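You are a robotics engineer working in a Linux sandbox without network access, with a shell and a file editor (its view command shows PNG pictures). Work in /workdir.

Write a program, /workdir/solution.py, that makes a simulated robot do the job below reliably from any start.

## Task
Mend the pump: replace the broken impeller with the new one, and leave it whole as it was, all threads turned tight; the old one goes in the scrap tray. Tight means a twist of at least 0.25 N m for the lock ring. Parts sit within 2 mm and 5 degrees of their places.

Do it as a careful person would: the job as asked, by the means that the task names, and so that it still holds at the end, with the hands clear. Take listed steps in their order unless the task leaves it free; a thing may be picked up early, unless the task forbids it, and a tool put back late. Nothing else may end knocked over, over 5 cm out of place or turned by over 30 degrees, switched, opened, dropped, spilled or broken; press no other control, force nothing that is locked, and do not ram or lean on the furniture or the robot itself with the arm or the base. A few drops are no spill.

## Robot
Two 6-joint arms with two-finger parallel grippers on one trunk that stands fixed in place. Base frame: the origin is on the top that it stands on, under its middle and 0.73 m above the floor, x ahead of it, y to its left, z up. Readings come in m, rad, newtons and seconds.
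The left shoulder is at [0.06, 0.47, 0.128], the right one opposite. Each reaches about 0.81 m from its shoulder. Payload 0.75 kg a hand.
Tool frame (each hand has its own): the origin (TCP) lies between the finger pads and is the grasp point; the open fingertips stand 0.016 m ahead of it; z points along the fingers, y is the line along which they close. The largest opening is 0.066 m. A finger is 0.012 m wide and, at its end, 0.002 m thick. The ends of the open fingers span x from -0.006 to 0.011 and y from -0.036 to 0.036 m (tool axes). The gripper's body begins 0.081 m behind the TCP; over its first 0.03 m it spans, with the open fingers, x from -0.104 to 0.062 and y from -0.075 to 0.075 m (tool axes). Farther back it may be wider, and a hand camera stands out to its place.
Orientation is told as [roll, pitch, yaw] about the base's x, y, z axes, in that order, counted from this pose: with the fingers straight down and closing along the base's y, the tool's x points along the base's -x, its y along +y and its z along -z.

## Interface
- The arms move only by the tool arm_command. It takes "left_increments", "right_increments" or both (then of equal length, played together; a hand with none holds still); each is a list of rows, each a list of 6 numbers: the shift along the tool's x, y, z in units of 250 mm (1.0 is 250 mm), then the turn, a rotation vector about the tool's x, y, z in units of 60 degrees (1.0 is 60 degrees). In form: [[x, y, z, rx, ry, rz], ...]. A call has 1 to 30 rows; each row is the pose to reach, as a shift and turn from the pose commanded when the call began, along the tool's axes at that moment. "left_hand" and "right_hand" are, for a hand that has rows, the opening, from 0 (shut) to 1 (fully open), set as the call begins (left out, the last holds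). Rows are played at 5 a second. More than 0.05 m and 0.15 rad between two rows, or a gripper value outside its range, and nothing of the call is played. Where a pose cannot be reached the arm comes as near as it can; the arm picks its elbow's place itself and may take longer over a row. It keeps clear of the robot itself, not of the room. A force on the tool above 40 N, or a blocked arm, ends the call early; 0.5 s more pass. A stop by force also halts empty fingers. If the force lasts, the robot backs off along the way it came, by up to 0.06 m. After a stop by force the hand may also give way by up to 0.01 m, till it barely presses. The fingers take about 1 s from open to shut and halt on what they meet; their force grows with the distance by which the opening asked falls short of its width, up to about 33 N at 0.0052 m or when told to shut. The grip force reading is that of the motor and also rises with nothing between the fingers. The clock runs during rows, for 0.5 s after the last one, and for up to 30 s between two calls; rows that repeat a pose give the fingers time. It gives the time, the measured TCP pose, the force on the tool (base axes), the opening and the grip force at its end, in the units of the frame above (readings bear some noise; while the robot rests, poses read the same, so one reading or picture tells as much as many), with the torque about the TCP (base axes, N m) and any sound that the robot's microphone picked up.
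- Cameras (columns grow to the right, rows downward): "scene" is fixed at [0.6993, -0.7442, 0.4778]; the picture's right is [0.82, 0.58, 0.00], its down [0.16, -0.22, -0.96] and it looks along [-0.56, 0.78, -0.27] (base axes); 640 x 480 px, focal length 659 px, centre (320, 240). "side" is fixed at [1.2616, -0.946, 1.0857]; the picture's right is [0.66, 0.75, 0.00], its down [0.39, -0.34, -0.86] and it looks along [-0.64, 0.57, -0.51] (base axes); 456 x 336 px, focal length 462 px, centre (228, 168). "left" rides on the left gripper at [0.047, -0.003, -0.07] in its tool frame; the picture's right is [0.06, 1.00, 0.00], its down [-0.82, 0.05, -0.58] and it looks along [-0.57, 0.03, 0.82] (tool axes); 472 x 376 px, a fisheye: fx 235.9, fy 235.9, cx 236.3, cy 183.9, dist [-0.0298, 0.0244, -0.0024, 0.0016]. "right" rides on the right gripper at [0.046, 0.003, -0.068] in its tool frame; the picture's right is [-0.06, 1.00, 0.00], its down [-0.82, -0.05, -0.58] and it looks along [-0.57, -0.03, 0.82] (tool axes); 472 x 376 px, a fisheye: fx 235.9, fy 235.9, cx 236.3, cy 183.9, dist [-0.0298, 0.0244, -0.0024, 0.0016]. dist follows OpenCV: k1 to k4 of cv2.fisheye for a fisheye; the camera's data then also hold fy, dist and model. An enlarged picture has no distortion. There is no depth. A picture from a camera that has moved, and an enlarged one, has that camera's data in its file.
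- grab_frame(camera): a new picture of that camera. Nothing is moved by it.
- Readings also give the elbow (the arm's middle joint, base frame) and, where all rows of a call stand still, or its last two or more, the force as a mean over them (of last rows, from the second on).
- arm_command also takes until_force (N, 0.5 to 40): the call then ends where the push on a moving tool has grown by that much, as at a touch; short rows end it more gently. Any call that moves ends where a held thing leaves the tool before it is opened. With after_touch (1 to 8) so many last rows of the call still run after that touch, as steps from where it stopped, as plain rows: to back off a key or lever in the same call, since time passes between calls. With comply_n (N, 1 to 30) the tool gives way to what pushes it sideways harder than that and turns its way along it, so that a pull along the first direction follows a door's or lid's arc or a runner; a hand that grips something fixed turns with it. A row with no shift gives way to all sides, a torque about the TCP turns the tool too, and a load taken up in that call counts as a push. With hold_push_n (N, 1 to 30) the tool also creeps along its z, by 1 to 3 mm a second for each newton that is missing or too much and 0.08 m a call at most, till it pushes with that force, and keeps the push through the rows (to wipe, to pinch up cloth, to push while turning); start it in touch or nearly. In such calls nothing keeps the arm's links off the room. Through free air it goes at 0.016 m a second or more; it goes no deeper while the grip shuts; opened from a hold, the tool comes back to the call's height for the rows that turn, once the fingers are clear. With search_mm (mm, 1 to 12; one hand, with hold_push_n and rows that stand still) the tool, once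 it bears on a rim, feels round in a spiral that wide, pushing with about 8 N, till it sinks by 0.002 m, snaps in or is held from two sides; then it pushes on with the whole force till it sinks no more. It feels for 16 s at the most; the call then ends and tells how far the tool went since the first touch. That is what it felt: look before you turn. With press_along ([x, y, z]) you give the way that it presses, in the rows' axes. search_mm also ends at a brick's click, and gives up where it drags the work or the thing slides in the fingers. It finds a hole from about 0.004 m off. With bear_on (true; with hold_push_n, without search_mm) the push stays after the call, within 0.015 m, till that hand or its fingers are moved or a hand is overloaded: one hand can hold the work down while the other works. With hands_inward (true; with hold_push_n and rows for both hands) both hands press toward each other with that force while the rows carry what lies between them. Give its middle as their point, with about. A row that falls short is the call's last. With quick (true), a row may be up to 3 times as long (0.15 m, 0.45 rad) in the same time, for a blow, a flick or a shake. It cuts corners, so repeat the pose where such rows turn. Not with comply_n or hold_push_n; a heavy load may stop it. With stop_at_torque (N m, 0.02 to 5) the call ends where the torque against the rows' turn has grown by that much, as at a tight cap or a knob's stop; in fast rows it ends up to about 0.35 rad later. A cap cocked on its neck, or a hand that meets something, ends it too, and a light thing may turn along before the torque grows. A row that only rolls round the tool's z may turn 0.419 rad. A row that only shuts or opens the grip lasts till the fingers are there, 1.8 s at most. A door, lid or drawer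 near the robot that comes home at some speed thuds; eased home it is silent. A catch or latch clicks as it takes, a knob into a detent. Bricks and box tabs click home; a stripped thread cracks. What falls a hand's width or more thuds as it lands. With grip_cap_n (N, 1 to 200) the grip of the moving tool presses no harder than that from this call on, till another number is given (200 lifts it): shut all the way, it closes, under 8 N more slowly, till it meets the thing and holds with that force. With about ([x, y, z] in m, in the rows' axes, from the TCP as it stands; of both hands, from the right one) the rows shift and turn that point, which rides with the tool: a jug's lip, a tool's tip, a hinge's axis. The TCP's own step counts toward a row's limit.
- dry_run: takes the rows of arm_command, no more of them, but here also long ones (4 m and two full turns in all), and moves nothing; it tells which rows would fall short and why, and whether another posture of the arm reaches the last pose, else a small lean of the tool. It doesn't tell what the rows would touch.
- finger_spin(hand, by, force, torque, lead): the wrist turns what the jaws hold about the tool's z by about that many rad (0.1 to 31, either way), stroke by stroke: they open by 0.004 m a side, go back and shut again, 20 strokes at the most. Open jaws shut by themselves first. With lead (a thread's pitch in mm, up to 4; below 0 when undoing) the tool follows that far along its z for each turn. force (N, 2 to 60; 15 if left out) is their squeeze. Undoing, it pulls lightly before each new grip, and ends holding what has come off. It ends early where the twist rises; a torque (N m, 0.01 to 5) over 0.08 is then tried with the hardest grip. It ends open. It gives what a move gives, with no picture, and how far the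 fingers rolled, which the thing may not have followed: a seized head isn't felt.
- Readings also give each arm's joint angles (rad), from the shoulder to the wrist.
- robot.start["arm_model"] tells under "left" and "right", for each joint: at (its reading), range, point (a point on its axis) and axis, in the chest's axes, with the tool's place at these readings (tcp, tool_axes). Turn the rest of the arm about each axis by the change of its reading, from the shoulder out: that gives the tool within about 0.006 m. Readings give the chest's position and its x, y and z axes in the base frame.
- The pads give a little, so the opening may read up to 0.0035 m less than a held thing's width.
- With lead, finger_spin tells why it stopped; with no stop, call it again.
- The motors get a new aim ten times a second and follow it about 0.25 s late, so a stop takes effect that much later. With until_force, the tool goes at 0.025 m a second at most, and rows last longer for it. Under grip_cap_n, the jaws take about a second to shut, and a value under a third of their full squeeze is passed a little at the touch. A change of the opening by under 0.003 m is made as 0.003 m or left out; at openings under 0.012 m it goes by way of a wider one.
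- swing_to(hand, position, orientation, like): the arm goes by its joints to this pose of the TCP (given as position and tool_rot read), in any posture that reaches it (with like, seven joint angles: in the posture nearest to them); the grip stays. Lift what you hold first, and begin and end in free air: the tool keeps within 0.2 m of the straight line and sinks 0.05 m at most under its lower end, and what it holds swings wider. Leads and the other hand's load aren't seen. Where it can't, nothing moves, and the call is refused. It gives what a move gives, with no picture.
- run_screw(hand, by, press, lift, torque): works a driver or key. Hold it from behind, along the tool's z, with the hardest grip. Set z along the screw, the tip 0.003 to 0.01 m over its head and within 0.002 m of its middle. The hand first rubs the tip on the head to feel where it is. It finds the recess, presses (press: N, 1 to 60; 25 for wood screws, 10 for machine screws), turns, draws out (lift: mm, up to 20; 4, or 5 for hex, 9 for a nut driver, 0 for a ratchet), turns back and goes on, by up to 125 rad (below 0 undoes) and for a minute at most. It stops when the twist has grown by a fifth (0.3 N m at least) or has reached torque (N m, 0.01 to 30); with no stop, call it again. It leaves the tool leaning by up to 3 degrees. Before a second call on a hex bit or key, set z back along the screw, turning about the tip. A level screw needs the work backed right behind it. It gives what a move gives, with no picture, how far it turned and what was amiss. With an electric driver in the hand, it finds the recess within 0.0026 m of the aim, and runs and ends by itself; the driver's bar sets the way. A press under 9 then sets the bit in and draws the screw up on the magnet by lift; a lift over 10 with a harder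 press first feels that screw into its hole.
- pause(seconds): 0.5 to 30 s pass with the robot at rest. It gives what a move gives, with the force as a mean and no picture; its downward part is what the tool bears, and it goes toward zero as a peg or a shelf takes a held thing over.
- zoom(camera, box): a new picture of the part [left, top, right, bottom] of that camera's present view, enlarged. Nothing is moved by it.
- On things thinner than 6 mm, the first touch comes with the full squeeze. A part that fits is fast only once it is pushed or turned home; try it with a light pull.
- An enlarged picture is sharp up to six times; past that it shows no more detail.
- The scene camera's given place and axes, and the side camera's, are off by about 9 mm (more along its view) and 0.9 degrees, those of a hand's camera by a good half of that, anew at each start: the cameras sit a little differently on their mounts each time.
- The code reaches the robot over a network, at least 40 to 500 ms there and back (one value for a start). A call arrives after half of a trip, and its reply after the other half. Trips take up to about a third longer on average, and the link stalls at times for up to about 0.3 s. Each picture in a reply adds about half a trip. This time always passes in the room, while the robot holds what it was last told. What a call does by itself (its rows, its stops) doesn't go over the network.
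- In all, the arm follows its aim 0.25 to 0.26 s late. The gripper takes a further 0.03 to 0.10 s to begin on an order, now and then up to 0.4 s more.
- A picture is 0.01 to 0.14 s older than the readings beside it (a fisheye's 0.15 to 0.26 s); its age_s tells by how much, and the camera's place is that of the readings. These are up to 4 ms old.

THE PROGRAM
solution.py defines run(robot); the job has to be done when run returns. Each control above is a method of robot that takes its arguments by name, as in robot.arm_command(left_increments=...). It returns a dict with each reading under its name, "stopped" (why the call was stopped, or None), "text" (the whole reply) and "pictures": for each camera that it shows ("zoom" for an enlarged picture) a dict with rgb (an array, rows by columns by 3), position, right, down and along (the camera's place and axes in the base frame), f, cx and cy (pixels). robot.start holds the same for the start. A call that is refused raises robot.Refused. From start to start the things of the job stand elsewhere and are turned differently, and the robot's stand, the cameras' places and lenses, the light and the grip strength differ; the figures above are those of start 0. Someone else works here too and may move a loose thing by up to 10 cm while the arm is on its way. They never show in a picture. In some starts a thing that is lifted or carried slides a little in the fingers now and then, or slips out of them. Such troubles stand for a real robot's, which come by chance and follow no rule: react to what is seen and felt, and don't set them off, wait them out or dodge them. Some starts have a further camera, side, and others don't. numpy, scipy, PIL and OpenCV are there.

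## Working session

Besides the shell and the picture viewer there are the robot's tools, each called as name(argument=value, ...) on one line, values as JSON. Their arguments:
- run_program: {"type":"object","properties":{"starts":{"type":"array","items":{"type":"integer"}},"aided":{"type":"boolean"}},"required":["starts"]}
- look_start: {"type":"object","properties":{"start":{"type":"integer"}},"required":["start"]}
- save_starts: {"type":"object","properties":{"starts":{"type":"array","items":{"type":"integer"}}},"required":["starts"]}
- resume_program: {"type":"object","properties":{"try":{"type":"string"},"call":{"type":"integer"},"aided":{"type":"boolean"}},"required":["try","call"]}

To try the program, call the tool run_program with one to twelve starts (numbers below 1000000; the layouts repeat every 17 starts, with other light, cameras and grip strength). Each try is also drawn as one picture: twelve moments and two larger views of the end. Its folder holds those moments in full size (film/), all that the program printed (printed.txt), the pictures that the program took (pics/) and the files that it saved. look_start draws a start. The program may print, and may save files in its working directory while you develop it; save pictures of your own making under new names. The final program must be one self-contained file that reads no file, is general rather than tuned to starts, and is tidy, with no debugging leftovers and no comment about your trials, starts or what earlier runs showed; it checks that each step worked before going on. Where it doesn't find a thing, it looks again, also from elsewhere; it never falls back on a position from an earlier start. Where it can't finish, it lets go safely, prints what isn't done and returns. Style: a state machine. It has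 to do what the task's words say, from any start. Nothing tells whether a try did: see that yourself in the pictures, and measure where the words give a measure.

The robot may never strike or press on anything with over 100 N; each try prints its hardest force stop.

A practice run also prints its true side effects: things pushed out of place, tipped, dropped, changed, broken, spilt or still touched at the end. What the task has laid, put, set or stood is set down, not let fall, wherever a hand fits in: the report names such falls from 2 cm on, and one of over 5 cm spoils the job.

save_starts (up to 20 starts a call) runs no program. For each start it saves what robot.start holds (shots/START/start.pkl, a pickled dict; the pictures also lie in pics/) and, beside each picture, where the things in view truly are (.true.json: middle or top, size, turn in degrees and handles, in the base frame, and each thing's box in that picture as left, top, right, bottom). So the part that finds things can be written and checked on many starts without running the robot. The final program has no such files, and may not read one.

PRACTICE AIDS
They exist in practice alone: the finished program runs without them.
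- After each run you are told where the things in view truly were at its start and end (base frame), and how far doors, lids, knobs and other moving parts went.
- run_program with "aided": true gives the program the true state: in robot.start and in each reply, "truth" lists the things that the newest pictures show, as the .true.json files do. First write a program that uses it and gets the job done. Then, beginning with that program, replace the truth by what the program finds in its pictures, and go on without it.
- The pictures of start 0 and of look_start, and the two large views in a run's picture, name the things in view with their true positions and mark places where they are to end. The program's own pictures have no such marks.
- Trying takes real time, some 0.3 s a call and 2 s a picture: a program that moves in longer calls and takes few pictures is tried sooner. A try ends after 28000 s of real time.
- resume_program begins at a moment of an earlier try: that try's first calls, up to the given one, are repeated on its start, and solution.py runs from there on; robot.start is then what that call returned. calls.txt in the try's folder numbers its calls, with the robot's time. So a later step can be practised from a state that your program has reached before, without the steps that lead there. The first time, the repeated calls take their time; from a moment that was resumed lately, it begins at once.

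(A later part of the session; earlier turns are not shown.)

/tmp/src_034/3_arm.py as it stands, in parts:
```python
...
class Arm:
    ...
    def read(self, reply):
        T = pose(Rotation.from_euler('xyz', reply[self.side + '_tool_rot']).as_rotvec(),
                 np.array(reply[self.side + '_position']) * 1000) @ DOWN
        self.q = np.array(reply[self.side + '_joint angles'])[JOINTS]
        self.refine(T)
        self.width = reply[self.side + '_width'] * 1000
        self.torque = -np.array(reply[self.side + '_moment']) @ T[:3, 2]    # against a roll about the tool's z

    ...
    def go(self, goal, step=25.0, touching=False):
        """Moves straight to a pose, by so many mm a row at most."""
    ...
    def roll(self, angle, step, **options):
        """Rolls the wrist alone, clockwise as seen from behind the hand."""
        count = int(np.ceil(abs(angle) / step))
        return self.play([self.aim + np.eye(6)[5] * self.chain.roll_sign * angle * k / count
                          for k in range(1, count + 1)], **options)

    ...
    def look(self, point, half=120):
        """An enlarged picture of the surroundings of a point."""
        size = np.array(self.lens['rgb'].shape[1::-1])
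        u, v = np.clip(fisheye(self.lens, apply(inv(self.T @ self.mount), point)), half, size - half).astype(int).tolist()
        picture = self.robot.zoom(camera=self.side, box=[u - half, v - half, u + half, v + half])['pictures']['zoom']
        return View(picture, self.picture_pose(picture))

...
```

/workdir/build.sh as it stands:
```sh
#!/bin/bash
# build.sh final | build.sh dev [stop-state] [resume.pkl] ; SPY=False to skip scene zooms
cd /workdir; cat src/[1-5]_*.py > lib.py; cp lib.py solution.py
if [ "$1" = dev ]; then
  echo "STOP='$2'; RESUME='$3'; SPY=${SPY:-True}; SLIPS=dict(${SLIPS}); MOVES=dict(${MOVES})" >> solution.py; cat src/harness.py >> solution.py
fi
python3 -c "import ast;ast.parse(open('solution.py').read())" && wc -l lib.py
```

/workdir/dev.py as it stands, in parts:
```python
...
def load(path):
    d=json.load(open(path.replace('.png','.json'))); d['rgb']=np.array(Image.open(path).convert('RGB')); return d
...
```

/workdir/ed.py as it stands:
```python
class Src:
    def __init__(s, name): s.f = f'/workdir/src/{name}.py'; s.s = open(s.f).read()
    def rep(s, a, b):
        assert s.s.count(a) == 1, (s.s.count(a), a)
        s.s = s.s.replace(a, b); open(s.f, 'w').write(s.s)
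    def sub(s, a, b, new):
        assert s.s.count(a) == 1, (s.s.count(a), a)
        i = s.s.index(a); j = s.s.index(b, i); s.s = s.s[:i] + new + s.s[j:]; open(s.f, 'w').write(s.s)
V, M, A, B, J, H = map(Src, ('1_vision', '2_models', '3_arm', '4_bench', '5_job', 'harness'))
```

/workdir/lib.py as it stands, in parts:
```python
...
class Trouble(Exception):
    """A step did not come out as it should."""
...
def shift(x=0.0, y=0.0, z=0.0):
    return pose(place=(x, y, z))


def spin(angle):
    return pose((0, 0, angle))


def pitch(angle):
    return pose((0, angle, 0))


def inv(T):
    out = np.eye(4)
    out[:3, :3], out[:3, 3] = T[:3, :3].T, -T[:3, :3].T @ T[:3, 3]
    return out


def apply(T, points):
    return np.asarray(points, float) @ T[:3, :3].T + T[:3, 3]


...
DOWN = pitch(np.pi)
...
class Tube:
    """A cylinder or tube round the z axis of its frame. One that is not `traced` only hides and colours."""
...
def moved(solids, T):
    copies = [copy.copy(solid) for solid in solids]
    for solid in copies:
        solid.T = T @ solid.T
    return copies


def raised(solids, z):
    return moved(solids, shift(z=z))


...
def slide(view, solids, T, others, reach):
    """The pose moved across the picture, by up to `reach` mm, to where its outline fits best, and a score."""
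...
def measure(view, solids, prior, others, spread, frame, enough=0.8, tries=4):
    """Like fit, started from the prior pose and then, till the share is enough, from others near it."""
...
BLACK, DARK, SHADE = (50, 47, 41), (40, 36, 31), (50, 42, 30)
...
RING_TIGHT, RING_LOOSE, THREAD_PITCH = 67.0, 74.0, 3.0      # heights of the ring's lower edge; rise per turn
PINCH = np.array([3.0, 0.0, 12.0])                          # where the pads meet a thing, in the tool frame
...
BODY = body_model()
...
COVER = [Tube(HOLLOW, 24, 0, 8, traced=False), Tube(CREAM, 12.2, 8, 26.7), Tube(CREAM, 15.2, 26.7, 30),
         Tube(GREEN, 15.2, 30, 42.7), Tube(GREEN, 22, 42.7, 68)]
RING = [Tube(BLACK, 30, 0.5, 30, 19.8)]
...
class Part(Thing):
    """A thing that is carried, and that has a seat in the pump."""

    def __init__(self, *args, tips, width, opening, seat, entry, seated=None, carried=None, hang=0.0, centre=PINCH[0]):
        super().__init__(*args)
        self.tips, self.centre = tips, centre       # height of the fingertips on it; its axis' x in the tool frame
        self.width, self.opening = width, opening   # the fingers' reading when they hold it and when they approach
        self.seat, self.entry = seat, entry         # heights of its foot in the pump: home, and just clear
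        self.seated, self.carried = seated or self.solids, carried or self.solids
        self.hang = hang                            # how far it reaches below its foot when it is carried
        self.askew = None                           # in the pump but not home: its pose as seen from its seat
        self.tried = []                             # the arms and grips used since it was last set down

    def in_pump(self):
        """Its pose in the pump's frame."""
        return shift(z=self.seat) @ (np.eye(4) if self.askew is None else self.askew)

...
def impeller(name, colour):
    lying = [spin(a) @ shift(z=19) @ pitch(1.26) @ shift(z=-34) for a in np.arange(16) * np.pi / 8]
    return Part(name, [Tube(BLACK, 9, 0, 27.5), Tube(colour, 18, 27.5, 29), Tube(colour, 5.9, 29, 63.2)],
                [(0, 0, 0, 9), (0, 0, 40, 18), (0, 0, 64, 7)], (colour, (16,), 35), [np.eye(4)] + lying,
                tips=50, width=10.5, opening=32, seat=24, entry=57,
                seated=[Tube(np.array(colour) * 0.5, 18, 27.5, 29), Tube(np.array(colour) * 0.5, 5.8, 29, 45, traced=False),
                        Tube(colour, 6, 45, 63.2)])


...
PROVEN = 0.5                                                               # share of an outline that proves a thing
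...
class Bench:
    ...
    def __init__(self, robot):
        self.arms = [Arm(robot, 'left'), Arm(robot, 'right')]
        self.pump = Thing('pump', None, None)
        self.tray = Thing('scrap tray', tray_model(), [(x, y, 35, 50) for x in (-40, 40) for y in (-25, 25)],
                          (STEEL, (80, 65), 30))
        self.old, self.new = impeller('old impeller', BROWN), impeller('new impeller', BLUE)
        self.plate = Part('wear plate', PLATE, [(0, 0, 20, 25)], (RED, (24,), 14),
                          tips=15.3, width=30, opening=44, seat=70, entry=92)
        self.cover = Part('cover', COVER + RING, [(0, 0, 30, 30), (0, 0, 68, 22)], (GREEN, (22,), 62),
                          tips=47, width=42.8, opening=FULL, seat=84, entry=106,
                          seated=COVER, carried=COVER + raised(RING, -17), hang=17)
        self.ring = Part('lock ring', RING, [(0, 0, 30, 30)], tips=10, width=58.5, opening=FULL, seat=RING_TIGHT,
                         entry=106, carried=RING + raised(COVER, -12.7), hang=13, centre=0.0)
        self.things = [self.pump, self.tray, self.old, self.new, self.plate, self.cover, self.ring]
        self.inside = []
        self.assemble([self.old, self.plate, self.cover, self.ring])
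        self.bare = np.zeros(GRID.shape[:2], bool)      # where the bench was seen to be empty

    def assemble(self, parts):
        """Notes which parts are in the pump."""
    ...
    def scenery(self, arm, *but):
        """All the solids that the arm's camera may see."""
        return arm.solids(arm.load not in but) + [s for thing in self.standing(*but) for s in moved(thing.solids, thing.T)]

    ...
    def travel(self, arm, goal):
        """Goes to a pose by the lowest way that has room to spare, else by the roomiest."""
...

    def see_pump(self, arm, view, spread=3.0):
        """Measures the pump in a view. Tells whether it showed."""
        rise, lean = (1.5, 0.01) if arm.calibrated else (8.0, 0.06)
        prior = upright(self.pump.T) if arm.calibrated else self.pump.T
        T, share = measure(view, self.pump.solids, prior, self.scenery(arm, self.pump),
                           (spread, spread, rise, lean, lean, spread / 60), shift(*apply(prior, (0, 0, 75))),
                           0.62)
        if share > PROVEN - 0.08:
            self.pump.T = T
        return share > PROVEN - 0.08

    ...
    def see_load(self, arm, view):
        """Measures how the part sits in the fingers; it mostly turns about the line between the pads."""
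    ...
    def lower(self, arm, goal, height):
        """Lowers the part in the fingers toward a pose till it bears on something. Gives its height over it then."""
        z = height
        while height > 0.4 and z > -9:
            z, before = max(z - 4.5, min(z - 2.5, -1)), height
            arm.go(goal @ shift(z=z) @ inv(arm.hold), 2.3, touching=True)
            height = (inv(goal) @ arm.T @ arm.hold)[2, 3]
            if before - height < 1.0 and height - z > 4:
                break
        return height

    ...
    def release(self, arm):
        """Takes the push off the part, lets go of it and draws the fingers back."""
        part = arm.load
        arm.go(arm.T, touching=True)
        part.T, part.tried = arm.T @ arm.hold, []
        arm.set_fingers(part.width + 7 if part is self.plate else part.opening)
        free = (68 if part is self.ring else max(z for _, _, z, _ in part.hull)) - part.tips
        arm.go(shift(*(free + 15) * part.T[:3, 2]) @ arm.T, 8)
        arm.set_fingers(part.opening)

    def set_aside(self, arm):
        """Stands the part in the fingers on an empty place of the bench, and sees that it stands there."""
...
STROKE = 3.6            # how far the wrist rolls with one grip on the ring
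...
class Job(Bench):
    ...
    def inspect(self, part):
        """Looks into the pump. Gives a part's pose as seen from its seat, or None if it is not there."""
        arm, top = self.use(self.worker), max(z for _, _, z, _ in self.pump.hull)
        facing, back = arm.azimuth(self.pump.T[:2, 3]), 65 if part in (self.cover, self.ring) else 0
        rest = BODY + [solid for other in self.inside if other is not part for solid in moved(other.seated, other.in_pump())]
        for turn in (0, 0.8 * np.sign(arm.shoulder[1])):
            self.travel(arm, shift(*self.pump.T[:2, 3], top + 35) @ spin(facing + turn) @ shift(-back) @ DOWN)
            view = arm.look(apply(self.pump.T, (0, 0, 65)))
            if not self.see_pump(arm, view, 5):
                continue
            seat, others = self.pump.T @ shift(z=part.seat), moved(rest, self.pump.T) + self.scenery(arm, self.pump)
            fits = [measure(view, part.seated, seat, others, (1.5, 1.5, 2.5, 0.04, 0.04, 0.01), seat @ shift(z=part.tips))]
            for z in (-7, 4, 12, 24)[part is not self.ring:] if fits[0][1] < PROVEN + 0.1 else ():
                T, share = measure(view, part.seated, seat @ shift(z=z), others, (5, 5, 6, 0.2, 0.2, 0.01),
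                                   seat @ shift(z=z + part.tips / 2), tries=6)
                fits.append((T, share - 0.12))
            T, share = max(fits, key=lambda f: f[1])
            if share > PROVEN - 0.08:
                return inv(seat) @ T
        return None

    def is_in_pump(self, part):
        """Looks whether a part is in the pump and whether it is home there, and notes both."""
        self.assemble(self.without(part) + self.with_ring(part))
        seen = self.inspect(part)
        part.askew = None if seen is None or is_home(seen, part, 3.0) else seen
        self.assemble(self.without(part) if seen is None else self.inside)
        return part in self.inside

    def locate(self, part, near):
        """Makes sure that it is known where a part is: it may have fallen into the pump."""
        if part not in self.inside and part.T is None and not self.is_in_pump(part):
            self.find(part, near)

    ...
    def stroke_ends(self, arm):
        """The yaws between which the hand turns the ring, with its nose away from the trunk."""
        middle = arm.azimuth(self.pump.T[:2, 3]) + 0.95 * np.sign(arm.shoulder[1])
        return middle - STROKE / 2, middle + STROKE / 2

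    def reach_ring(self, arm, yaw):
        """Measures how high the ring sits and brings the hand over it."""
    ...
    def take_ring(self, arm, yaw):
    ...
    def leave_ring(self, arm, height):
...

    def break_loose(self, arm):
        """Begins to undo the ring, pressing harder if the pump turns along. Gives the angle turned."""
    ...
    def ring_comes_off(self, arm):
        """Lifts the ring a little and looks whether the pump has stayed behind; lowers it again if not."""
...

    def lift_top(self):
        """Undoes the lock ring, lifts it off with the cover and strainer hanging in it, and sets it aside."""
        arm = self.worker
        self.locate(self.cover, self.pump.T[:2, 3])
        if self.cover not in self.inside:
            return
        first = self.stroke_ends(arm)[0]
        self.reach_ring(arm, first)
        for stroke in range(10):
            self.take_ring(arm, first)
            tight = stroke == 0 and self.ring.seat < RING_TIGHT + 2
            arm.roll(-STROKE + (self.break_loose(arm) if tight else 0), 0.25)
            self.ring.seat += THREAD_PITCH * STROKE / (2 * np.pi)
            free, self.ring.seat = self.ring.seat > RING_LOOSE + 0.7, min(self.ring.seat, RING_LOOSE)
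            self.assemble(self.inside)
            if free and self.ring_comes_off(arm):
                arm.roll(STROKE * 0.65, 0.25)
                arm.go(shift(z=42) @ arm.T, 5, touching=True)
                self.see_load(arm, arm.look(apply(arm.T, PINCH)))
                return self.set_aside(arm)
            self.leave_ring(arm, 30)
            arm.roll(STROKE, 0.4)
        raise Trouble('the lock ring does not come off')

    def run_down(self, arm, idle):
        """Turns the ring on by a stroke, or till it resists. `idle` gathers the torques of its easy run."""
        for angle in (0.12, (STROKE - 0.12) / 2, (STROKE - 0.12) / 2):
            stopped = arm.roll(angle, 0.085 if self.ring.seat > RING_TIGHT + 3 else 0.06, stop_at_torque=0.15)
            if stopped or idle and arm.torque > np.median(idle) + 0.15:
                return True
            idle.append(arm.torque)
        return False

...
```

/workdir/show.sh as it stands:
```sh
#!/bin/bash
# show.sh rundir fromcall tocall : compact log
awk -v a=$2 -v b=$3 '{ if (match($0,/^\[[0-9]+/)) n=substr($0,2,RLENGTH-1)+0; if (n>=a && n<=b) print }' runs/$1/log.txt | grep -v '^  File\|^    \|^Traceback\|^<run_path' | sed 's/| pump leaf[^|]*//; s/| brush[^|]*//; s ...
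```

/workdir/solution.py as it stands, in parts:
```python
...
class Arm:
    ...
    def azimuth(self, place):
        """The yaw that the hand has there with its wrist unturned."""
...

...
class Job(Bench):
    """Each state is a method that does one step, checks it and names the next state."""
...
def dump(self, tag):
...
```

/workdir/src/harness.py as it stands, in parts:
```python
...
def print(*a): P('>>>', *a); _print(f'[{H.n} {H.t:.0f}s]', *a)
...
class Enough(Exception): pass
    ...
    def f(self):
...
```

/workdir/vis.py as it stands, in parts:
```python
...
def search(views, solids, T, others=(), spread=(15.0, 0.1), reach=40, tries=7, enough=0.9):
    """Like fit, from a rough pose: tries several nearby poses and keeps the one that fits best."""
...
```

View /tmp/m.jpg

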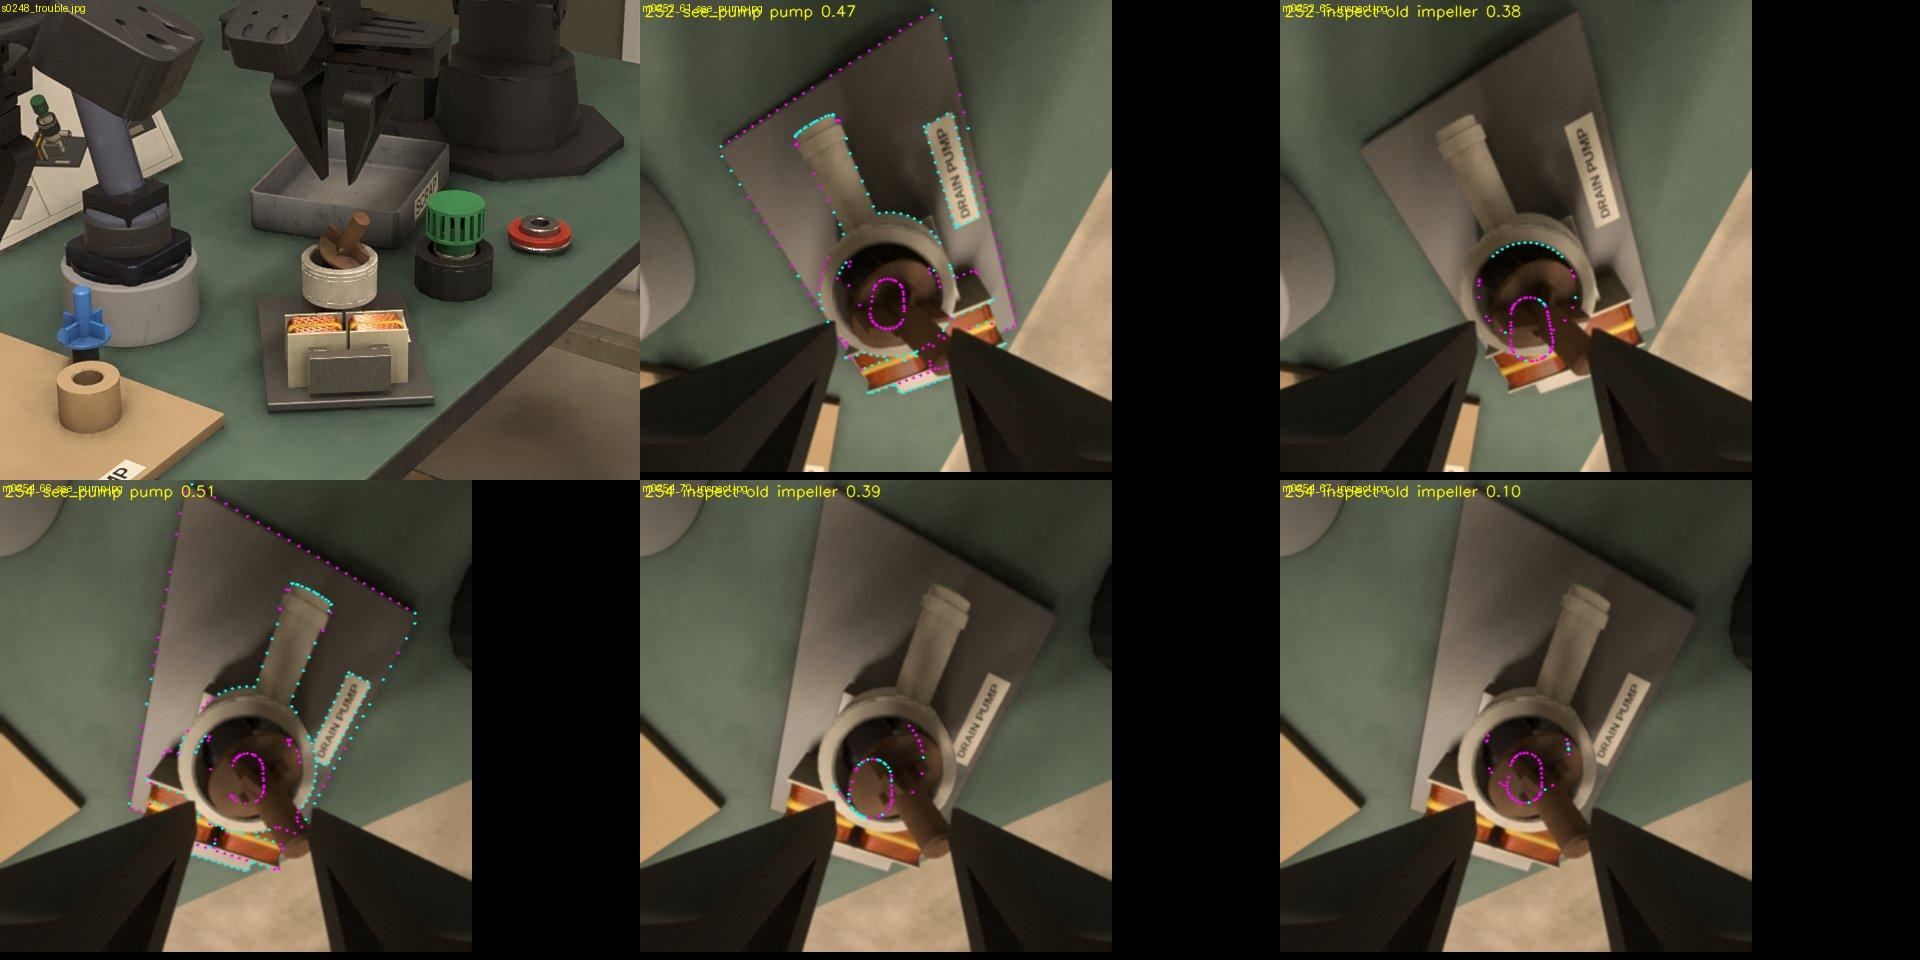

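```bash
cd /workdir && for s in 35 37; do echo "## $s"; grep "=====\|>>>\|INJECT\|STOP\|TRUTH trouble\|inspected\|snug\|  tight" runs/036_start$s/log.txt | sed 's/| pump leaf.*//; s/| new impel[^|]*//; s/np.float64//g; s/  */ /g' | cut -c1-250 | awk '/===== remove_plate/{f=1} f{print}'; done
```

```text
## 35
[180 300s] ===== remove_plate cpu 34
[195 321s] INJECT slip wear plate [181.8 2.1 77.8] t0.5 y-0
[196 322s] >>> remove_plate: the wear plate slipped out of the fingers (injected)
[197 322s] TRUTH trouble body [185. 2.] 90.0 | wear plat [ 0 -1 80] t0 | sealing r [ 0 -1 81] t0 | pump cove [ -8 129 21] t0 | lock ring [ -8 127 15] t0 | inlet str [ -8 129 49] t0 | broken im [ 0 -1 56] t0 
[199 328s] ===== remove_plate cpu 36
[201 330s] inspected wear plate (array([ 0. , -0.2, -0.4]), (1.0))
[228 367s] ===== scrap_old cpu 38
[239 384s] INJECT slip old impeller [181.7 2.3 26.3] t0.3 y0
[240 385s] >>> scrap_old: the old impeller slipped out of the fingers (injected)
[241 385s] TRUTH trouble body [185. 2.] 90.0 | wear plat [-111 82 10] t0 | sealing r [-112 82 11] t0 | pump cove [ -8 129 21] t0 | lock ring [ -8 127 15] t0 | inlet str [ -8 129 49] t0 | broken im [ 0 0 56] t0 
[243 390s] ===== scrap_old cpu 41
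[245 392s] inspected old impeller (array([-0.1, 0.1, 0.2]), (0.1))
[271 438s] ===== fit_new cpu 48
[305 494s] INJECT slip new impeller [ 210.9 -202.3 9.3] t0.2 y-0
[306 495s] >>> fit_new: the new impeller slipped out of the fingers (injected)
[307 495s] TRUTH trouble body [185. 2.] 90.0 | wear plat [-111 82 10] t0 | sealing r [-112 82 11] t0 | pump cove [ -8 129 21] t0 | lock ring [ -8 127 15] t0 | inlet str [ -8 129 49] t0 | broken im [-10 294 36] t0
[309 500s] ===== fit_new cpu 53
[314 514s] inspected new impeller False
[357 592s] inspected new impeller (array([0. , 0. , 0.2]), (0.3))
[357 592s] ===== fit_plate cpu 62
[369 615s] INJECT slip wear plate [71.2 84.5 6.8] t1.0 y-0
[370 616s] >>> fit_plate: the wear plate slipped out of the fingers (injected)
[371 616s] TRUTH trouble body [185. 2.] 90.0 | wear plat [-112 81 10] t0 | sealing r [-112 81 11] t0 | pump cove [ -8 129 21] t0 | lock ring [ -8 127 15] t0 | inlet str [ -8 129 49] t0 | broken im [-10 294 36] t0 
[373 622s] ===== fit_plate cpu 63
[378 638s] inspected wear plate False
[430 742s] inspected wear plate (array([-0.1, -0. , -0.5]), (0.9))
[430 742s] ===== fit_top cpu 73
[442 762s] INJECT slip cover [173.7 130. 23.5] t0.2 y72
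[443 763s] >>> fit_top: the cover slipped out of the fingers (injected)
[444 763s] TRUTH trouble body [185. 2.] 90.0 | wear plat [ 0 0 80] t0 | sealing r [-1 0 81] t0 | pump cove [ -8 127 21] t0 | lock ring [ -7 126 15] t0 | inlet str [ -8 127 49] t0 | broken im [-10 294 36] t0 
[446 768s] ===== fit_top cpu 75
[450 775s] inspected cover False
[491 838s] inspected cover (array([ 0. , -0.1, -0.1]), (0.3))
[491 838s] ===== tighten cpu 84
[493 841s] inspected lock ring (array([0.1, 0.1, 0.4]), (1.1))
[576 995s] STOP stopped in row 23 (left hand): the torque grew by the amount asked; the commanded pose is now the measured one
[576 995s] snug tq -0.17 idle 0.06 [180.9 3.1 90. ] t179.8 y-0
[584 1003s] tight 0.55 [181. 3.4 89.1] t179.1 y-8
[588 1008s] ===== check cpu 88
[590 1012s] inspected lock ring (array([0.2, 0.2, 0. ]), (1.1))
[592 1015s] inspected cover (array([ 0.1, -0.1, -0.1]), (0.3))
[593 1021s] >>> The pump is mended.
[593 1021s] >>> end cpu 91
## 37
[189 387s] ===== remove_plate cpu 38
[200 408s] INJECT slip wear plate [152.9 -6.8 74.9] t0.4 y52
[201 409s] >>> remove_plate: the wear plate slipped out of the fingers (injected)
[202 409s] TRUTH trouble body [164. 0.] 143.0 | wear plat [ 0 -1 80] t0 | sealing r [-1 -1 81] t0 | pump cove [ 7 131 21] t0 | slip ring [ 8 131 7] t0 | lock ring [ 8 130 15] t0 | inlet str [ 7 131 49] t0 | broken im [-1 -1 56] t0 
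[204 416s] ===== remove_plate cpu 39
[206 418s] inspected wear plate (array([-0.1, 0. , 0. ]), (1.0))
[233 472s] STOP stopped in row 1 (left hand): the force on the tool passed its limit at 40 N (the readings are from after the stop); the commanded pose is now the measured one
[233 472s] >>> remove_plate: the left arm was stopped: stopped in row 1 (left hand): the force on the tool passed its limit at 40 N (the readings are from after the stop); the commanded pose is now the measured one
[234 472s] TRUTH trouble body [164. 0.] 143.0 | wear plat [ 13 235 10] t0 | sealing r [ 13 235 11] t0 | pump cove [ 7 131 21] t0 | slip ring [ 8 131 7] t0 | lock ring [ 8 130 15] t0 | inlet str [ 7 131 49] t0 | broken im [ 0 0 56] t0
[236 478s] ===== remove_plate cpu 44
[236 478s] ===== scrap_old cpu 44
[253 510s] INJECT slip old impeller [153.4 -4.6 39.1] t0.5 y52
[254 512s] >>> scrap_old: the old impeller slipped out of the fingers (injected)
[255 512s] TRUTH trouble body [164. 0.] 143.0 | wear plat [ 8 233 10] t0 | sealing r [ 7 233 11] t0 | pump cove [ 7 131 21] t0 | slip ring [ 8 131 7] t0 | lock ring [ 8 130 15] t0 | inlet str [ 7 131 49] t0 | broken im [-1 0 56] t0 
[257 518s] ===== scrap_old cpu 48
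[259 520s] inspected old impeller (array([ 0.1, -0. , -0.5]), (0.5))
[286 573s] ===== fit_new cpu 53
[323 650s] INJECT slip new impeller [ 99.4 -186.5 15.4] t0.4 y-0
[324 651s] >>> fit_new: the new impeller slipped out of the fingers (injected)
[325 651s] TRUTH trouble body [164. 0.] 143.0 | wear plat [ 8 233 10] t0 | sealing r [ 7 233 11] t0 | pump cove [ 7 131 21] t0 | lock ring [ 8 130 15] t0 | inlet str [ 7 131 49] t0 | broken im [-131 181 36] t0 
[327 658s] ===== fit_new cpu 59
[332 673s] inspected new impeller False
[378 772s] inspected new impeller (array([-0.2, -0.3, -0.1]), (0.5))
[378 772s] ===== fit_plate cpu 68
[391 797s] INJECT slip wear plate [167.7 225.6 20. ] t0.4 y51
[392 799s] >>> fit_plate: the wear plate slipped out of the fingers (injected)
[393 799s] TRUTH trouble body [164. 0.] 143.0 | wear plat [ 9 232 10] t0 | sealing r [ 9 232 11] t0 | pump cove [ 7 131 21] t0 | lock ring [ 8 130 15] t0 | inlet str [ 7 131 49] t0 | broken im [-131 181 36] t0
[395 805s] ===== fit_plate cpu 69
[399 814s] inspected wear plate False
[457 943s] inspected wear plate (array([-0. , 0.1, -0.1]), (1.0))
[457 943s] ===== fit_top cpu 79
[469 967s] INJECT slip cover [162. 123.1 32.5] t0.6 y123
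[470 969s] >>> fit_top: the cover slipped out of the fingers (injected)
[471 969s] TRUTH trouble body [164. 0.] 143.0 | wear plat [-1 0 80] t0 | sealing r [-1 0 81] t0 | pump cove [ 5 130 21] t0 | lock ring [ 4 130 15] t0 | inlet str [ 5 130 49] t0 | broken im [-131 181 36] t0 
[473 975s] ===== fit_top cpu 81
[477 983s] inspected cover False
[525 1085s] inspected cover (array([ 0.2, -0.2, 0.1]), (0.8))
[525 1085s] ===== tighten cpu 91
[527 1088s] inspected lock ring (array([-0.1, 0.2, 0.4]), (0.8))
[621 1291s] STOP stopped in row 28 (left hand): the torque grew by the amount asked; the commanded pose is now the measured one
[621 1291s] snug tq -0.12 idle 0.06 [153.3 -5.9 89.5] t179.1 y-20
[626 1298s] tight 0.51 [153.4 -6. 89.5] t178.8 y-25
[630 1305s] ===== check cpu 97
[632 1309s] inspected lock ring (array([-0.3, -0.1, -0.3]), (0.9))
[634 1312s] inspected cover (array([-0.1, -0.3, -0.3]), (1.3))
[635 1319s] >>> The pump is mended.
[635 1319s] >>> end cpu 100
```

```bash
cd /workdir && ./show.sh 036_start37 216 237 260; ls runs/036_start37 | grep -E "^(m02[23]|s02[23])"
```

```text
[218 441s] settled [ 0.3 0.7 -0.9]
[220 444s] closed wear plate w 30.1 hold [-0.6 0. -0.9]
[222 448s] see_load wear plate 0.60 d [ 0. -0.3 -0.9 0.9 2.4 -0. ] [152.9 -5.1 97.1] t3.1 y52
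[223 448s] TRUTH picked body [164. 0.] 143.0 | new impel [ -51 -179 41] t0 | wear plat [ 0 0 106] t0 | sealing r [ -1 0 107] t0 | pump cove [ 7 131 21] t0 | slip ring [ 8 131 7] t0 | lock ring [ 8 130 15] t0 | inlet str [ 7 131 49] t0 | broken im [ 0 0 56] t0 
[227 459s] see_load wear plate 0.61 d [-0.8 -0. 1.2 -0. -0.6 0. ] [171. 227.7 20.6] t0.8 y52
[231 469s] lowered wear plate rest 0.1 xy [-1. -1.2] f [-1.0, 3.9, 27.5]
[233 472s] STOP stopped in row 1 (left hand): the force on the tool passed its limit at 40 N (the readings are from after the stop); the commanded pose is now the measured one
[233 472s] >>> remove_plate: the left arm was stopped: stopped in row 1 (left hand): the force on the tool passed its limit at 40 N (the readings are from after the stop); the commanded pose is now the measured one
[233 472s] Traceback (most recent call last):

[234 472s] TRUTH trouble body [164. 0.] 143.0 | new impel [ -51 -179 41] t0 | wear plat [ 13 235 10] t0 | sealing r [ 13 235 11] t0 | pump cove [ 7 131 21] t0 | slip ring [ 8 131 7] t0 | lock ring [ 8 130 15] t0 | inlet str [ 7 131 49] t0 | broken im [ 0 0 56]
[236 478s] ===== remove_plate cpu 44
[236 478s] ===== scrap_old cpu 44
[236 478s] plan old impeller ('left', (58.0), '[153.9 -9.8 90.7] t179.7 y-83', '[ 24.4 167. 70. ] t180.0 y-83')
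m0222_54_see_load.jpg
m0227_55_see_load.jpg
m0239_56_see_pump.jpg
s0223_picked.jpg
s0234_trouble.jpg
```

```bash
cd /workdir && grep -h "lowered" runs/034_*/log.txt runs/036_*/log.txt | python3 -c "
import sys,re,collections
import numpy as np
d=collections.defaultdict(list)
for l in sys.stdin:
    m=re.search(r'lowered (.*) rest (\S+) .* f \[(.*)\]',l)
    d[m[1]].append((float(m[2]),float(m[3].split(',')[2])))
for k,v in d.items():
    v=np.array(v); print(k,len(v)); print('  rest',np.round(np.percentile(v[:,0],[0,25,50,75,100]),1),'fz',np.round(np.percentile(v[:,1],[0,25,50,75,90,100]),1))
"; grep -c STOP runs/034_*/log.txt; grep -h "STOP" runs/034_*/log.txt | cut -c1-120 | sed 's/\[[^]]*\]//; s/row [0-9]*//' | sort | uniq -c
```

```text
lock ring 15
  rest [-0.4  0.5  1.   1.7  1.9] fz [ 5.5 10.  12.8 16.  18.2 18.6]
wear plate 32
  rest [-1.   0.   0.6  1.2  5.9] fz [ 1.3  9.6 13.7 16.  21.9 29.2]
old impeller 14
  rest [-1.1 -0.4  0.   0.4  4.2] fz [ 3.1 13.4 17.8 23.5 23.9 27.2]
new impeller 16
  rest [-0.6  0.   0.3  1.  24.7] fz [-0.1  3.   6.6  7.8  8.6 10.6]
cover 16
  rest [-0.8 -0.2  0.2  0.4  0.8] fz [ 1.6  8.  12.  14.5 16.4 17.6]
runs/034_start19/log.txt:1
runs/034_start21/log.txt:1
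runs/034_start22/log.txt:1
runs/034_start23/log.txt:1
runs/034_start24/log.txt:1
runs/034_start25/log.txt:1
runs/034_start26/log.txt:1
runs/034_start27/log.txt:0
runs/034_start28/log.txt:1
runs/034_start30/log.txt:0
runs/034_start31/log.txt:2
runs/034_start33/log.txt:1
      1  STOP stopped in  (left hand): the held thing left the tool; the commanded pose is now the measured one
     10  STOP stopped in  (left hand): the torque grew by the amount asked; the commanded pose is now the measur
```

```bash
cd /workdir && cat ed.py && cat > /tmp/p.py <<'EOF'
from ed import *
A.rep("""        self.torque = -np.array""", """        self.push = reply[self.side + '_force'][2]
        self.torque = -np.array""")
B.rep("""            if before - height < 1.0 and height - z > 4:
""", """            if before - height < 1.0 and height - z > 4 or height < 2 and arm.push > 15:
""")
B.rep("""        arm.go(arm.T, touching=True)
        part.T, part.tried = arm.T @ arm.hold, []
""", """        part.T, part.tried = arm.T @ arm.hold, []
        arm.go(shift(z=0.5) @ arm.T, touching=True)
""")
M.rep("""    def __init__(self, *args, tips, width, opening, seat, entry, seated=None, carried=None, hang=0.0, centre=PINCH[0]):
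""", """    def __init__(self, *args, tips, width, opening, seat, entry, seated=None, carried=None, hang=0.0, centre=PINCH[0],
                 perches=(shift(z=4), shift(z=12), shift(z=24))):
""")
M.rep("""        self.askew = None  """, """        self.perches = perches                      # where it may get caught in the pump, as seen from its seat
        self.askew = None  """)
M.rep("""    return Part(name, [Tube(BLACK""", """    leaning = [spin(a) @ shift(4, 0, 57.5) @ pitch(0.54) @ shift(z=-31.6) @ spin(-a) for a in np.arange(16) * np.pi / 8]
    return Part(name, [Tube(BLACK""")
M.rep("""tips=50, width=10.5, opening=32, seat=24, entry=57,""", """tips=50, width=10.5, opening=32, seat=24, entry=57, perches=[shift(z=4), shift(z=12), shift(z=25)] + leaning,""")
B.rep("""entry=106, carried=RING + raised(COVER, -12.7), hang=13, centre=0.0)""", """entry=106, carried=RING + raised(COVER, -12.7), hang=13, centre=0.0,
                         perches=[shift(z=z) for z in (-7, 4, 12, 24)])""")
J.sub("""        rest = BODY + [solid for other""", """    def is_in_pump""", """        rest = BODY + [solid for other in self.inside if other is not part for solid in moved(other.seated, other.in_pump())]
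        whole, shown = self.inside, False
        for turn in (0, 0.8 * np.sign(arm.shoulder[1])):
            self.travel(arm, shift(*self.pump.T[:2, 3], top + 35) @ spin(facing + turn) @ shift(-back) @ DOWN)
            view = arm.look(apply(self.pump.T, (0, 0, 65)))
            if not self.see_pump(arm, view, 5) and not self.see_pump(arm, view, 8, BODY):
                continue
            seat, others = self.pump.T @ shift(z=part.seat), moved(rest, self.pump.T) + self.scenery(arm, self.pump)
            fits = [measure(view, part.seated, seat, others, (1.5, 1.5, 2.5, 0.04, 0.04, 0.01), seat @ shift(z=part.tips))]
            if fits[0][1] < PROVEN + 0.1:
                guesses = sorted((slide(view, part.seated, seat @ perch, others, 6) for perch in part.perches),
                                 key=lambda guess: -guess[1])
                for T, _ in guesses[:4]:
                    T, share = measure(view, part.seated, T, others, (5, 5, 6, 0.2, 0.2, 0.01), T @ shift(z=part.tips / 2), tries=6)
                    fits.append((T, share - 0.12))
            (T, share), shown = max(fits, key=lambda f: f[1]), True
            if share > PROVEN - 0.08:
                return inv(seat) @ T
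        if not shown:
            self.pump.T = None
            raise Trouble('the pump is not where it was')
        return None

""")
J.rep("""        whole, shown = self.inside, False
""", """        shown = False
""")
B.rep("""    def see_pump(self, arm, view, spread=3.0):
        \"\"\"Measures the pump in a view. Tells whether it showed.\"\"\"""", """    def see_pump(self, arm, view, spread=3.0, solids=None):
        \"\"\"Measures the pump in a view, by all its solids or by some. Tells whether it showed.\"\"\"""")
B.rep("""        T, share = measure(view, self.pump.solids, prior, self.scenery(arm, self.pump),
                           (spread, spread, rise, lean, lean, spread / 60), shift(*apply(prior, (0, 0, 75))),
                           0.62)""", """        T, share = measure(view, solids or self.pump.solids, prior, self.scenery(arm, self.pump),
                           (spread, spread, rise, lean, lean, spread / 60), shift(*apply(prior, (0, 0, 75))), 0.62)""")
J.sub("""    def lift_top(self):""", """    def run_down""", '''    def undo(self, arm):
        """Undoes the ring by a stroke. Gives the angle turned and whether the thread is at its end."""
        start = arm.q[5]
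        begun = self.break_loose(arm) if self.ring.seat < RING_TIGHT + 1.5 else 0.0
        stopped = arm.roll(begun - STROKE, 0.25, stop_at_torque=0.35)
        angle = abs(arm.q[5] - start)
        height = self.ring.seat + THREAD_PITCH * angle / (2 * np.pi)
        self.ring.seat = min(height, RING_LOOSE)
        self.assemble(self.inside)
        return angle, height > RING_LOOSE + (-1.5 if stopped else 0.7)

    def lift_top(self):
        """Undoes the lock ring, lifts it off with the cover and strainer hanging in it, and sets it aside."""
        arm = self.worker
        self.locate(self.cover, self.pump.T[:2, 3])
        if self.cover not in self.inside:
            return
        first, free = self.stroke_ends(arm)[0], self.ring.seat == RING_LOOSE
        self.reach_ring(arm, first)
        for _ in range(10):
            self.take_ring(arm, first)
            angle, free = (0.0, True) if free else self.undo(arm)
            if free and self.ring_comes_off(arm):
                arm.roll(angle - 0.35 * STROKE, 0.25)
                arm.go(shift(z=42) @ arm.T, 5, touching=True)
                self.see_load(arm, arm.look(apply(arm.T, PINCH)))
                return self.set_aside(arm)
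            free = False
            self.leave_ring(arm, 30)
            arm.roll(angle, 0.4)
        raise Trouble('the lock ring does not come off')

''')
EOF
python3 /tmp/p.py && grep -n "def roll" -A6 src/3_arm.py && SLIPS="" ./build.sh dev remove_plate /workdir/runs/036_start27/state_open_top_139.pkl
```

```text
class Src:
    def __init__(s, name): s.f = f'/workdir/src/{name}.py'; s.s = open(s.f).read()
    def rep(s, a, b):
        assert s.s.count(a) == 1, (s.s.count(a), a)
        s.s = s.s.replace(a, b); open(s.f, 'w').write(s.s)
    def sub(s, a, b, new):
        assert s.s.count(a) == 1, (s.s.count(a), a)
        i = s.s.index(a); j = s.s.index(b, i); s.s = s.s[:i] + new + s.s[j:]; open(s.f, 'w').write(s.s)
V, M, A, B, J, H = map(Src, ('1_vision', '2_models', '3_arm', '4_bench', '5_job', 'harness'))
194:    def roll(self, angle, step, **options):
195-        """Rolls the wrist alone, clockwise as seen from behind the hand."""
196-        count = int(np.ceil(abs(angle) / step))
197-        return self.play([self.aim + np.eye(6)[5] * self.chain.roll_sign * angle * k / count
198-                          for k in range(1, count + 1)], **options)
199-
200-    def set_fingers(self, width):
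1554 lib.py
```

resume_program(try="036_start27", call=139, aided=true)

```text
start 27: the program ran to its end; ended at 313 s after 34 calls; force stops 0; side effects: none; picture: runs/040_start27/film.png
truly, at the start (base frame, m): new impeller middle [0.162, -0.207, 0.041], turned 111.0 degrees; pump cover middle [0.185, 0.0, 0.105], turned 90.0 degrees; slip ring middle [0.185, 0.0, 0.09], turned 90.0 degrees; lock ring middle [0.185, 0.0, 0.082], turned 90.0 degrees; inlet strainer middle [0.185, 0.0, 0.133], turned 90.0 degrees; scrap tray top [0.148, 0.263, 0.004], turned 79.0 degrees; pump body middle [0.185, 0.0, 0.038], turned 90.0 degrees; scrap tray middle [0.148, 0.263, 0.018], turned 79.0 degrees; pump parts board middle [0.107, -0.233, 0.019], turned 91.0 degrees
truly, at the end (base frame, m): new impeller middle [0.162, -0.207, 0.041], turned 111.0 degrees; wear plate middle [0.184, 0.0, 0.08], turned 94.0 degrees; sealing ring middle [0.185, 0.0, 0.081], turned 95.0 degrees; pump cover middle [0.073, 0.084, 0.021], turned 98.0 degrees; lock ring middle [0.073, 0.083, 0.015], turned -14.0 degrees; inlet strainer middle [0.073, 0.084, 0.049], turned 98.0 degrees; broken impeller middle [0.185, 0.0, 0.056], turned 90.0 degrees; scrap tray top [0.148, 0.263, 0.004], turned 79.0 degrees; pump body middle [0.185, 0.001, 0.038], turned 90.0 degrees; scrap tray middle [0.148, 0.263, 0.018], turned 79.0 degrees; pump leaflet middle [-0.203, -0.009, 0.133], turned 77.0 degrees; pump parts board middle [0.107, -0.233, 0.019], turned 91.0 degrees
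[173 313s] end cpu 9
```

```bash
cd /workdir && sed -i 's/self.ring.seat == RING_LOOSE/self.ring.seat >= RING_LOOSE/' src/5_job.py && SLIPS="" ./build.sh dev fit_new /workdir/runs/036_start49/state_scrap_old_250.pkl
```

```text
1554 lib.py
```

resume_program(try="036_start49", call=250, aided=true)

```text
start 49: the program ran to its end; ended at 1229 s after 371 calls; force stops 0; side effects: none; picture: runs/041_start49/film.png
truly, at the start (base frame, m): new impeller middle [0.042, -0.093, 0.041], turned 92.0 degrees; pump cover middle [0.135, 0.05, 0.105], turned 90.0 degrees; lock ring middle [0.135, 0.05, 0.082], turned 90.0 degrees; inlet strainer middle [0.135, 0.05, 0.133], turned 90.0 degrees; scrap tray top [0.024, 0.259, 0.004], turned 105.0 degrees; scrap tray middle [0.024, 0.259, 0.018], turned 105.0 degrees
truly, at the end (base frame, m): new impeller middle [0.042, -0.093, 0.041], turned 92.0 degrees; wear plate middle [0.193, 0.276, 0.01], turned 129.0 degrees; sealing ring middle [0.193, 0.276, 0.011], turned 130.0 degrees; pump cover middle [0.171, 0.179, 0.021], turned 123.0 degrees; lock ring middle [0.171, 0.177, 0.015], turned 5.0 degrees; inlet strainer middle [0.171, 0.179, 0.049], turned 123.0 degrees; broken impeller middle [0.162, 0.042, 0.081], turned -147.0 degrees; scrap tray top [0.024, 0.259, 0.004], turned 105.0 degrees; pump body middle [0.158, 0.041, 0.038], turned 130.0 degrees; pump parts board middle [0.014, -0.213, 0.019], turned 92.0 degrees; scrap tray middle [0.024, 0.259, 0.018], turned 105.0 degrees; pump leaflet middle [-0.249, 0.034, 0.133], turned 90.0 degrees
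[335 628s] scrap_old: the old impeller is nowhere to be seen
[404 772s] scrap_old: the old impeller is nowhere to be seen
[473 917s] scrap_old: the old impeller is nowhere to be seen
[546 1072s] scrap_old: the old impeller is nowhere to be seen
[619 1226s] scrap_old: the old impeller is nowhere to be seen
[621 1229s] Not done: the pump is open and the old impeller is not in the scrap tray.
[621 1229s] end cpu 117
```

```bash
cd /workdir && ./show.sh 041_start49 250 290 200 | head -50
```

```text
[251 0s] ===== scrap_old cpu 1
[253 457s] see_pump pump 0.48 d [ 0.3 -0.5 0.6 -0.2 -0.1 -0. ] [150.7 40. 0.6] t0.2 y40
[253 457s] inspect old impeller 0.10 d [-2.4 1.9 0. -0.2 -0.3 -0. ] [147.9 40.1 24.6] t0.4 y40
[253 457s] inspect old impeller 0.43 d [ 0.3 -1. 4.6 0.2 -3.8 -0. ] [149.8 30.9 58.5] t28.5 y44
[253 457s] inspect old impeller 0.49 d [-0.8 -2.3 -0.9 -3.1 1.6 -0. ] [139.5 38.5 53.2] t30.0 y36
[253 457s] inspect old impeller 0.47 d [ 2.9 1.2 -1.6 5.4 -3.5 0. ] [138.5 37.2 49.2] t26.0 y40
[253 457s] inspect old impeller 0.45 d [-0.4 1.1 -1.5 -9.2 -2.4 0. ] [157.1 57.2 50.4] t27.1 y40
[255 463s] see_pump pump 0.47 d [ 0.5 0.1 0.8 0. -0. -0.2] [151.2 40.5 0.8] t0.0 y39
[255 463s] inspect old impeller 0.13 d [-0.8 0.9 -1.4 -0.1 -0. -0. ] [150.1 40.6 23.4] t0.1 y39
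[255 463s] inspect old impeller 0.48 d [ 0.7 -1.5 -0.5 -1.2 0.4 0. ] [139.8 39.2 53.1] t30.8 y37
[255 463s] inspect old impeller 0.39 d [ 3.4 -0.5 -4.8 -8.5 -1.9 0. ] [155.6 56.8 49.7] t27.2 y40
[255 463s] inspect old impeller 0.41 d [-1. -0.8 1.9 -2.1 1.3 -0. ] [157. 28.8 57.6] t33.0 y39
[255 463s] inspect old impeller 0.40 d [-1.2 1. 2.2 10.4 -2.4 0. ] [137.9 32.7 55.2] t26.0 y37
[255 463s] inspected old impeller False
[257 469s] patches (125, 87, 54) [(154, 24, 0), (-58, -104, 0)]
[259 472s] patches (125, 87, 54) [(200, 24, 0)]
[261 475s] patches (125, 87, 54) [(136, 6, 0), (88, -102, 0), (-40, -102, 0)]
[263 479s] patches (125, 87, 54) [(164, 32, 0), (-54, -102, 0)]
[265 482s] patches (125, 87, 54) [(74, -124, 0), (76, -254, 0)]
[266 482s] identify old impeller 0.38 d [-0. -1.6 -3.4 0. 0.1 -2.2] [ 75.8 -151.1 7.6] t72.1 y133
[266 482s] identify old impeller 0.34 d [-0.6 -0.1 -0.1 -0. 0. -1.3] [ 74.2 -151.6 7.8] t72.2 y111
[266 482s] identify old impeller 0.39 d [-0.1 -1.4 -3.9 -0.1 0.1 -0. ] [ 72.6 -123.5 -4.8] t0.1 y-0
[266 482s] identify old impeller 0.23 d [-0.5 1. 0.2 -0. 0. -0.6] [ 68.2 -151.2 7.9] t72.2 y67
[269 495s] see_pump pump 0.70 d [-1.3 3.3 2. 1.9 2.8 -0.7] [146.3 46.4 3. ] t3.4 y39
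[271 498s] see_pump pump 0.61 d [ 0.5 -0.8 -1.2 -0.1 0.4 0.1] [146.3 45.4 1.8] t3.6 y39
[273 504s] see_pump pump 0.50 d [ 1. -0.8 0.1 -0.2 -0.5 -0. ] [148. 44.4 1.8] t3.1 y39
[277 514s] see_pump pump 0.62 d [-1. 0.9 0.4 0.7 0.2 -0.1] [146.7 46.3 2.3] t3.7 y39
[279 518s] see_pump pump 0.62 d [ 2. 0.3 1.2 -0.7 0.2 -0.3] [148.5 45.7 3.4] t3.4 y38
[281 521s] see_pump pump 0.66 d [-0.5 1.5 5.7 -0.5 -1.1 0.1] [149.5 46.5 9.1] t2.2 y38
[283 524s] see_pump pump 0.61 d [ 3.7 -0.5 -3.8 1.3 0.3 -0.9] [152.8 47.7 5.3] t3.3 y38
[283 524s] calibrated right [ 0. -0.3 0.9 -3.1 0.4 0.5] err 0.59 [162.6 34.5 0. ] t0.0 y38 mount [ 4.2 -1.8 3.2]
[285 528s] patches (125, 87, 54) [(158, 72, 0), (34, -144, 0)]
[287 532s] patches (125, 87, 54) [(158, 54, 0)]
[289 536s] patches (125, 87, 54) [(68, -144, 0), (-12, -120, 0), (-72, -134, 0), (-54, -242, 0)]
[290 536s] identify old impeller 0.34 d [-1.1 -2.6 4.6 0. -0. 1.5] [ 83. -119.5 13.7] t72.2 y-134
[290 536s] identify old impeller 0.43 d [ 1.3 1.3 -5.3 0.1 -0.1 -0. ] [ 71.8 -138.3 -3.2] t0.2 y-0
[290 536s] identify old impeller 0.28 d [ 0.5 0.5 -0.9 0. -0. 0.6] [ 85.2 -119.4 10.2] t72.2 y-157
[290 536s] identify old impeller 0.30 d [-0.4 -1. 2.4 -0. 0. 0.8] [ 81.1 -116.3 10.7] t72.2 y-112
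```

```bash
cd /workdir && SLIPS="" ./build.sh dev fit_new /workdir/runs/036_start49/state_scrap_old_250.pkl && cat >> solution.py <<'EOF'

def exp(self):
    arm = self.worker; out = []
    top = 75
    facing = arm.azimuth(self.pump.T[:2, 3])
    for back, up in ((0, 35), (0, 60), (40, 50), (65, 35)):
      for turn in (0, 0.8, 1.6):
        self.travel(arm, shift(*self.pump.T[:2, 3], top + 12 + up) @ spin(facing + turn) @ shift(-back) @ DOWN)
        pic = []
        view = arm.look(apply(self.pump.T, (0, 0, 65)))
        self.see_pump(arm, view, 5)
        out.append(dict(rgb=view.rgb, T=view.T, f=view.f, centre=view.centre, pump=self.pump.T, arm=arm.T, width=arm.width, tag=(back, up, turn)))
    pickle.dump(out, open('views.pkl', 'wb'))
    raise Enough
Job.scrap_old = exp
EOF
```

```text
1554 lib.py
```

resume_program(try="036_start49", call=250, aided=true)

```text
start 49: the program ran to its end; ended at 510 s after 25 calls; force stops 0; side effects: none; picture: runs/042_start49/film.png
truly, at the start (base frame, m): new impeller middle [0.042, -0.093, 0.041], turned 92.0 degrees; pump cover middle [0.135, 0.05, 0.105], turned 90.0 degrees; lock ring middle [0.135, 0.05, 0.082], turned 90.0 degrees; inlet strainer middle [0.135, 0.05, 0.133], turned 90.0 degrees; scrap tray top [0.024, 0.259, 0.004], turned 105.0 degrees; scrap tray middle [0.024, 0.259, 0.018], turned 105.0 degrees
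truly, at the end (base frame, m): new impeller middle [0.042, -0.093, 0.041], turned 92.0 degrees; wear plate middle [0.193, 0.276, 0.01], turned 129.0 degrees; sealing ring middle [0.193, 0.276, 0.011], turned 130.0 degrees; pump cover middle [0.171, 0.179, 0.021], turned 123.0 degrees; slip ring middle [0.171, 0.178, 0.007], turned 122.0 degrees; lock ring middle [0.171, 0.177, 0.015], turned 5.0 degrees; inlet strainer middle [0.171, 0.179, 0.049], turned 123.0 degrees; broken impeller middle [0.162, 0.043, 0.081], turned -161.0 degrees; scrap tray top [0.024, 0.259, 0.004], turned 105.0 degrees; pump body middle [0.158, 0.041, 0.038], turned 130.0 degrees; scrap tray middle [0.024, 0.259, 0.018], turned 105.0 degrees; pump parts board middle [0.014, -0.213, 0.019], turned 92.0 degrees; pump leaflet middle [-0.249, 0.034, 0.133], turned 90.0 degrees
[275 510s] end cpu 10
```

```bash
cd /workdir && cat > t5.py <<'EOF'
import pickle, sys
from lib import *
from PIL import Image
D = pickle.load(open('runs/042_start49/views.pkl','rb'))
ims=[np.clip(d['rgb'],0,255).astype(np.uint8)[60:420,60:420] for d in D]
Image.fromarray(np.vstack([np.hstack(ims[i:i+6]) for i in (0,6)])).save('/tmp/m.jpg',quality=88)
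EOF
python3 t5.py
```

```text
(no output)
```

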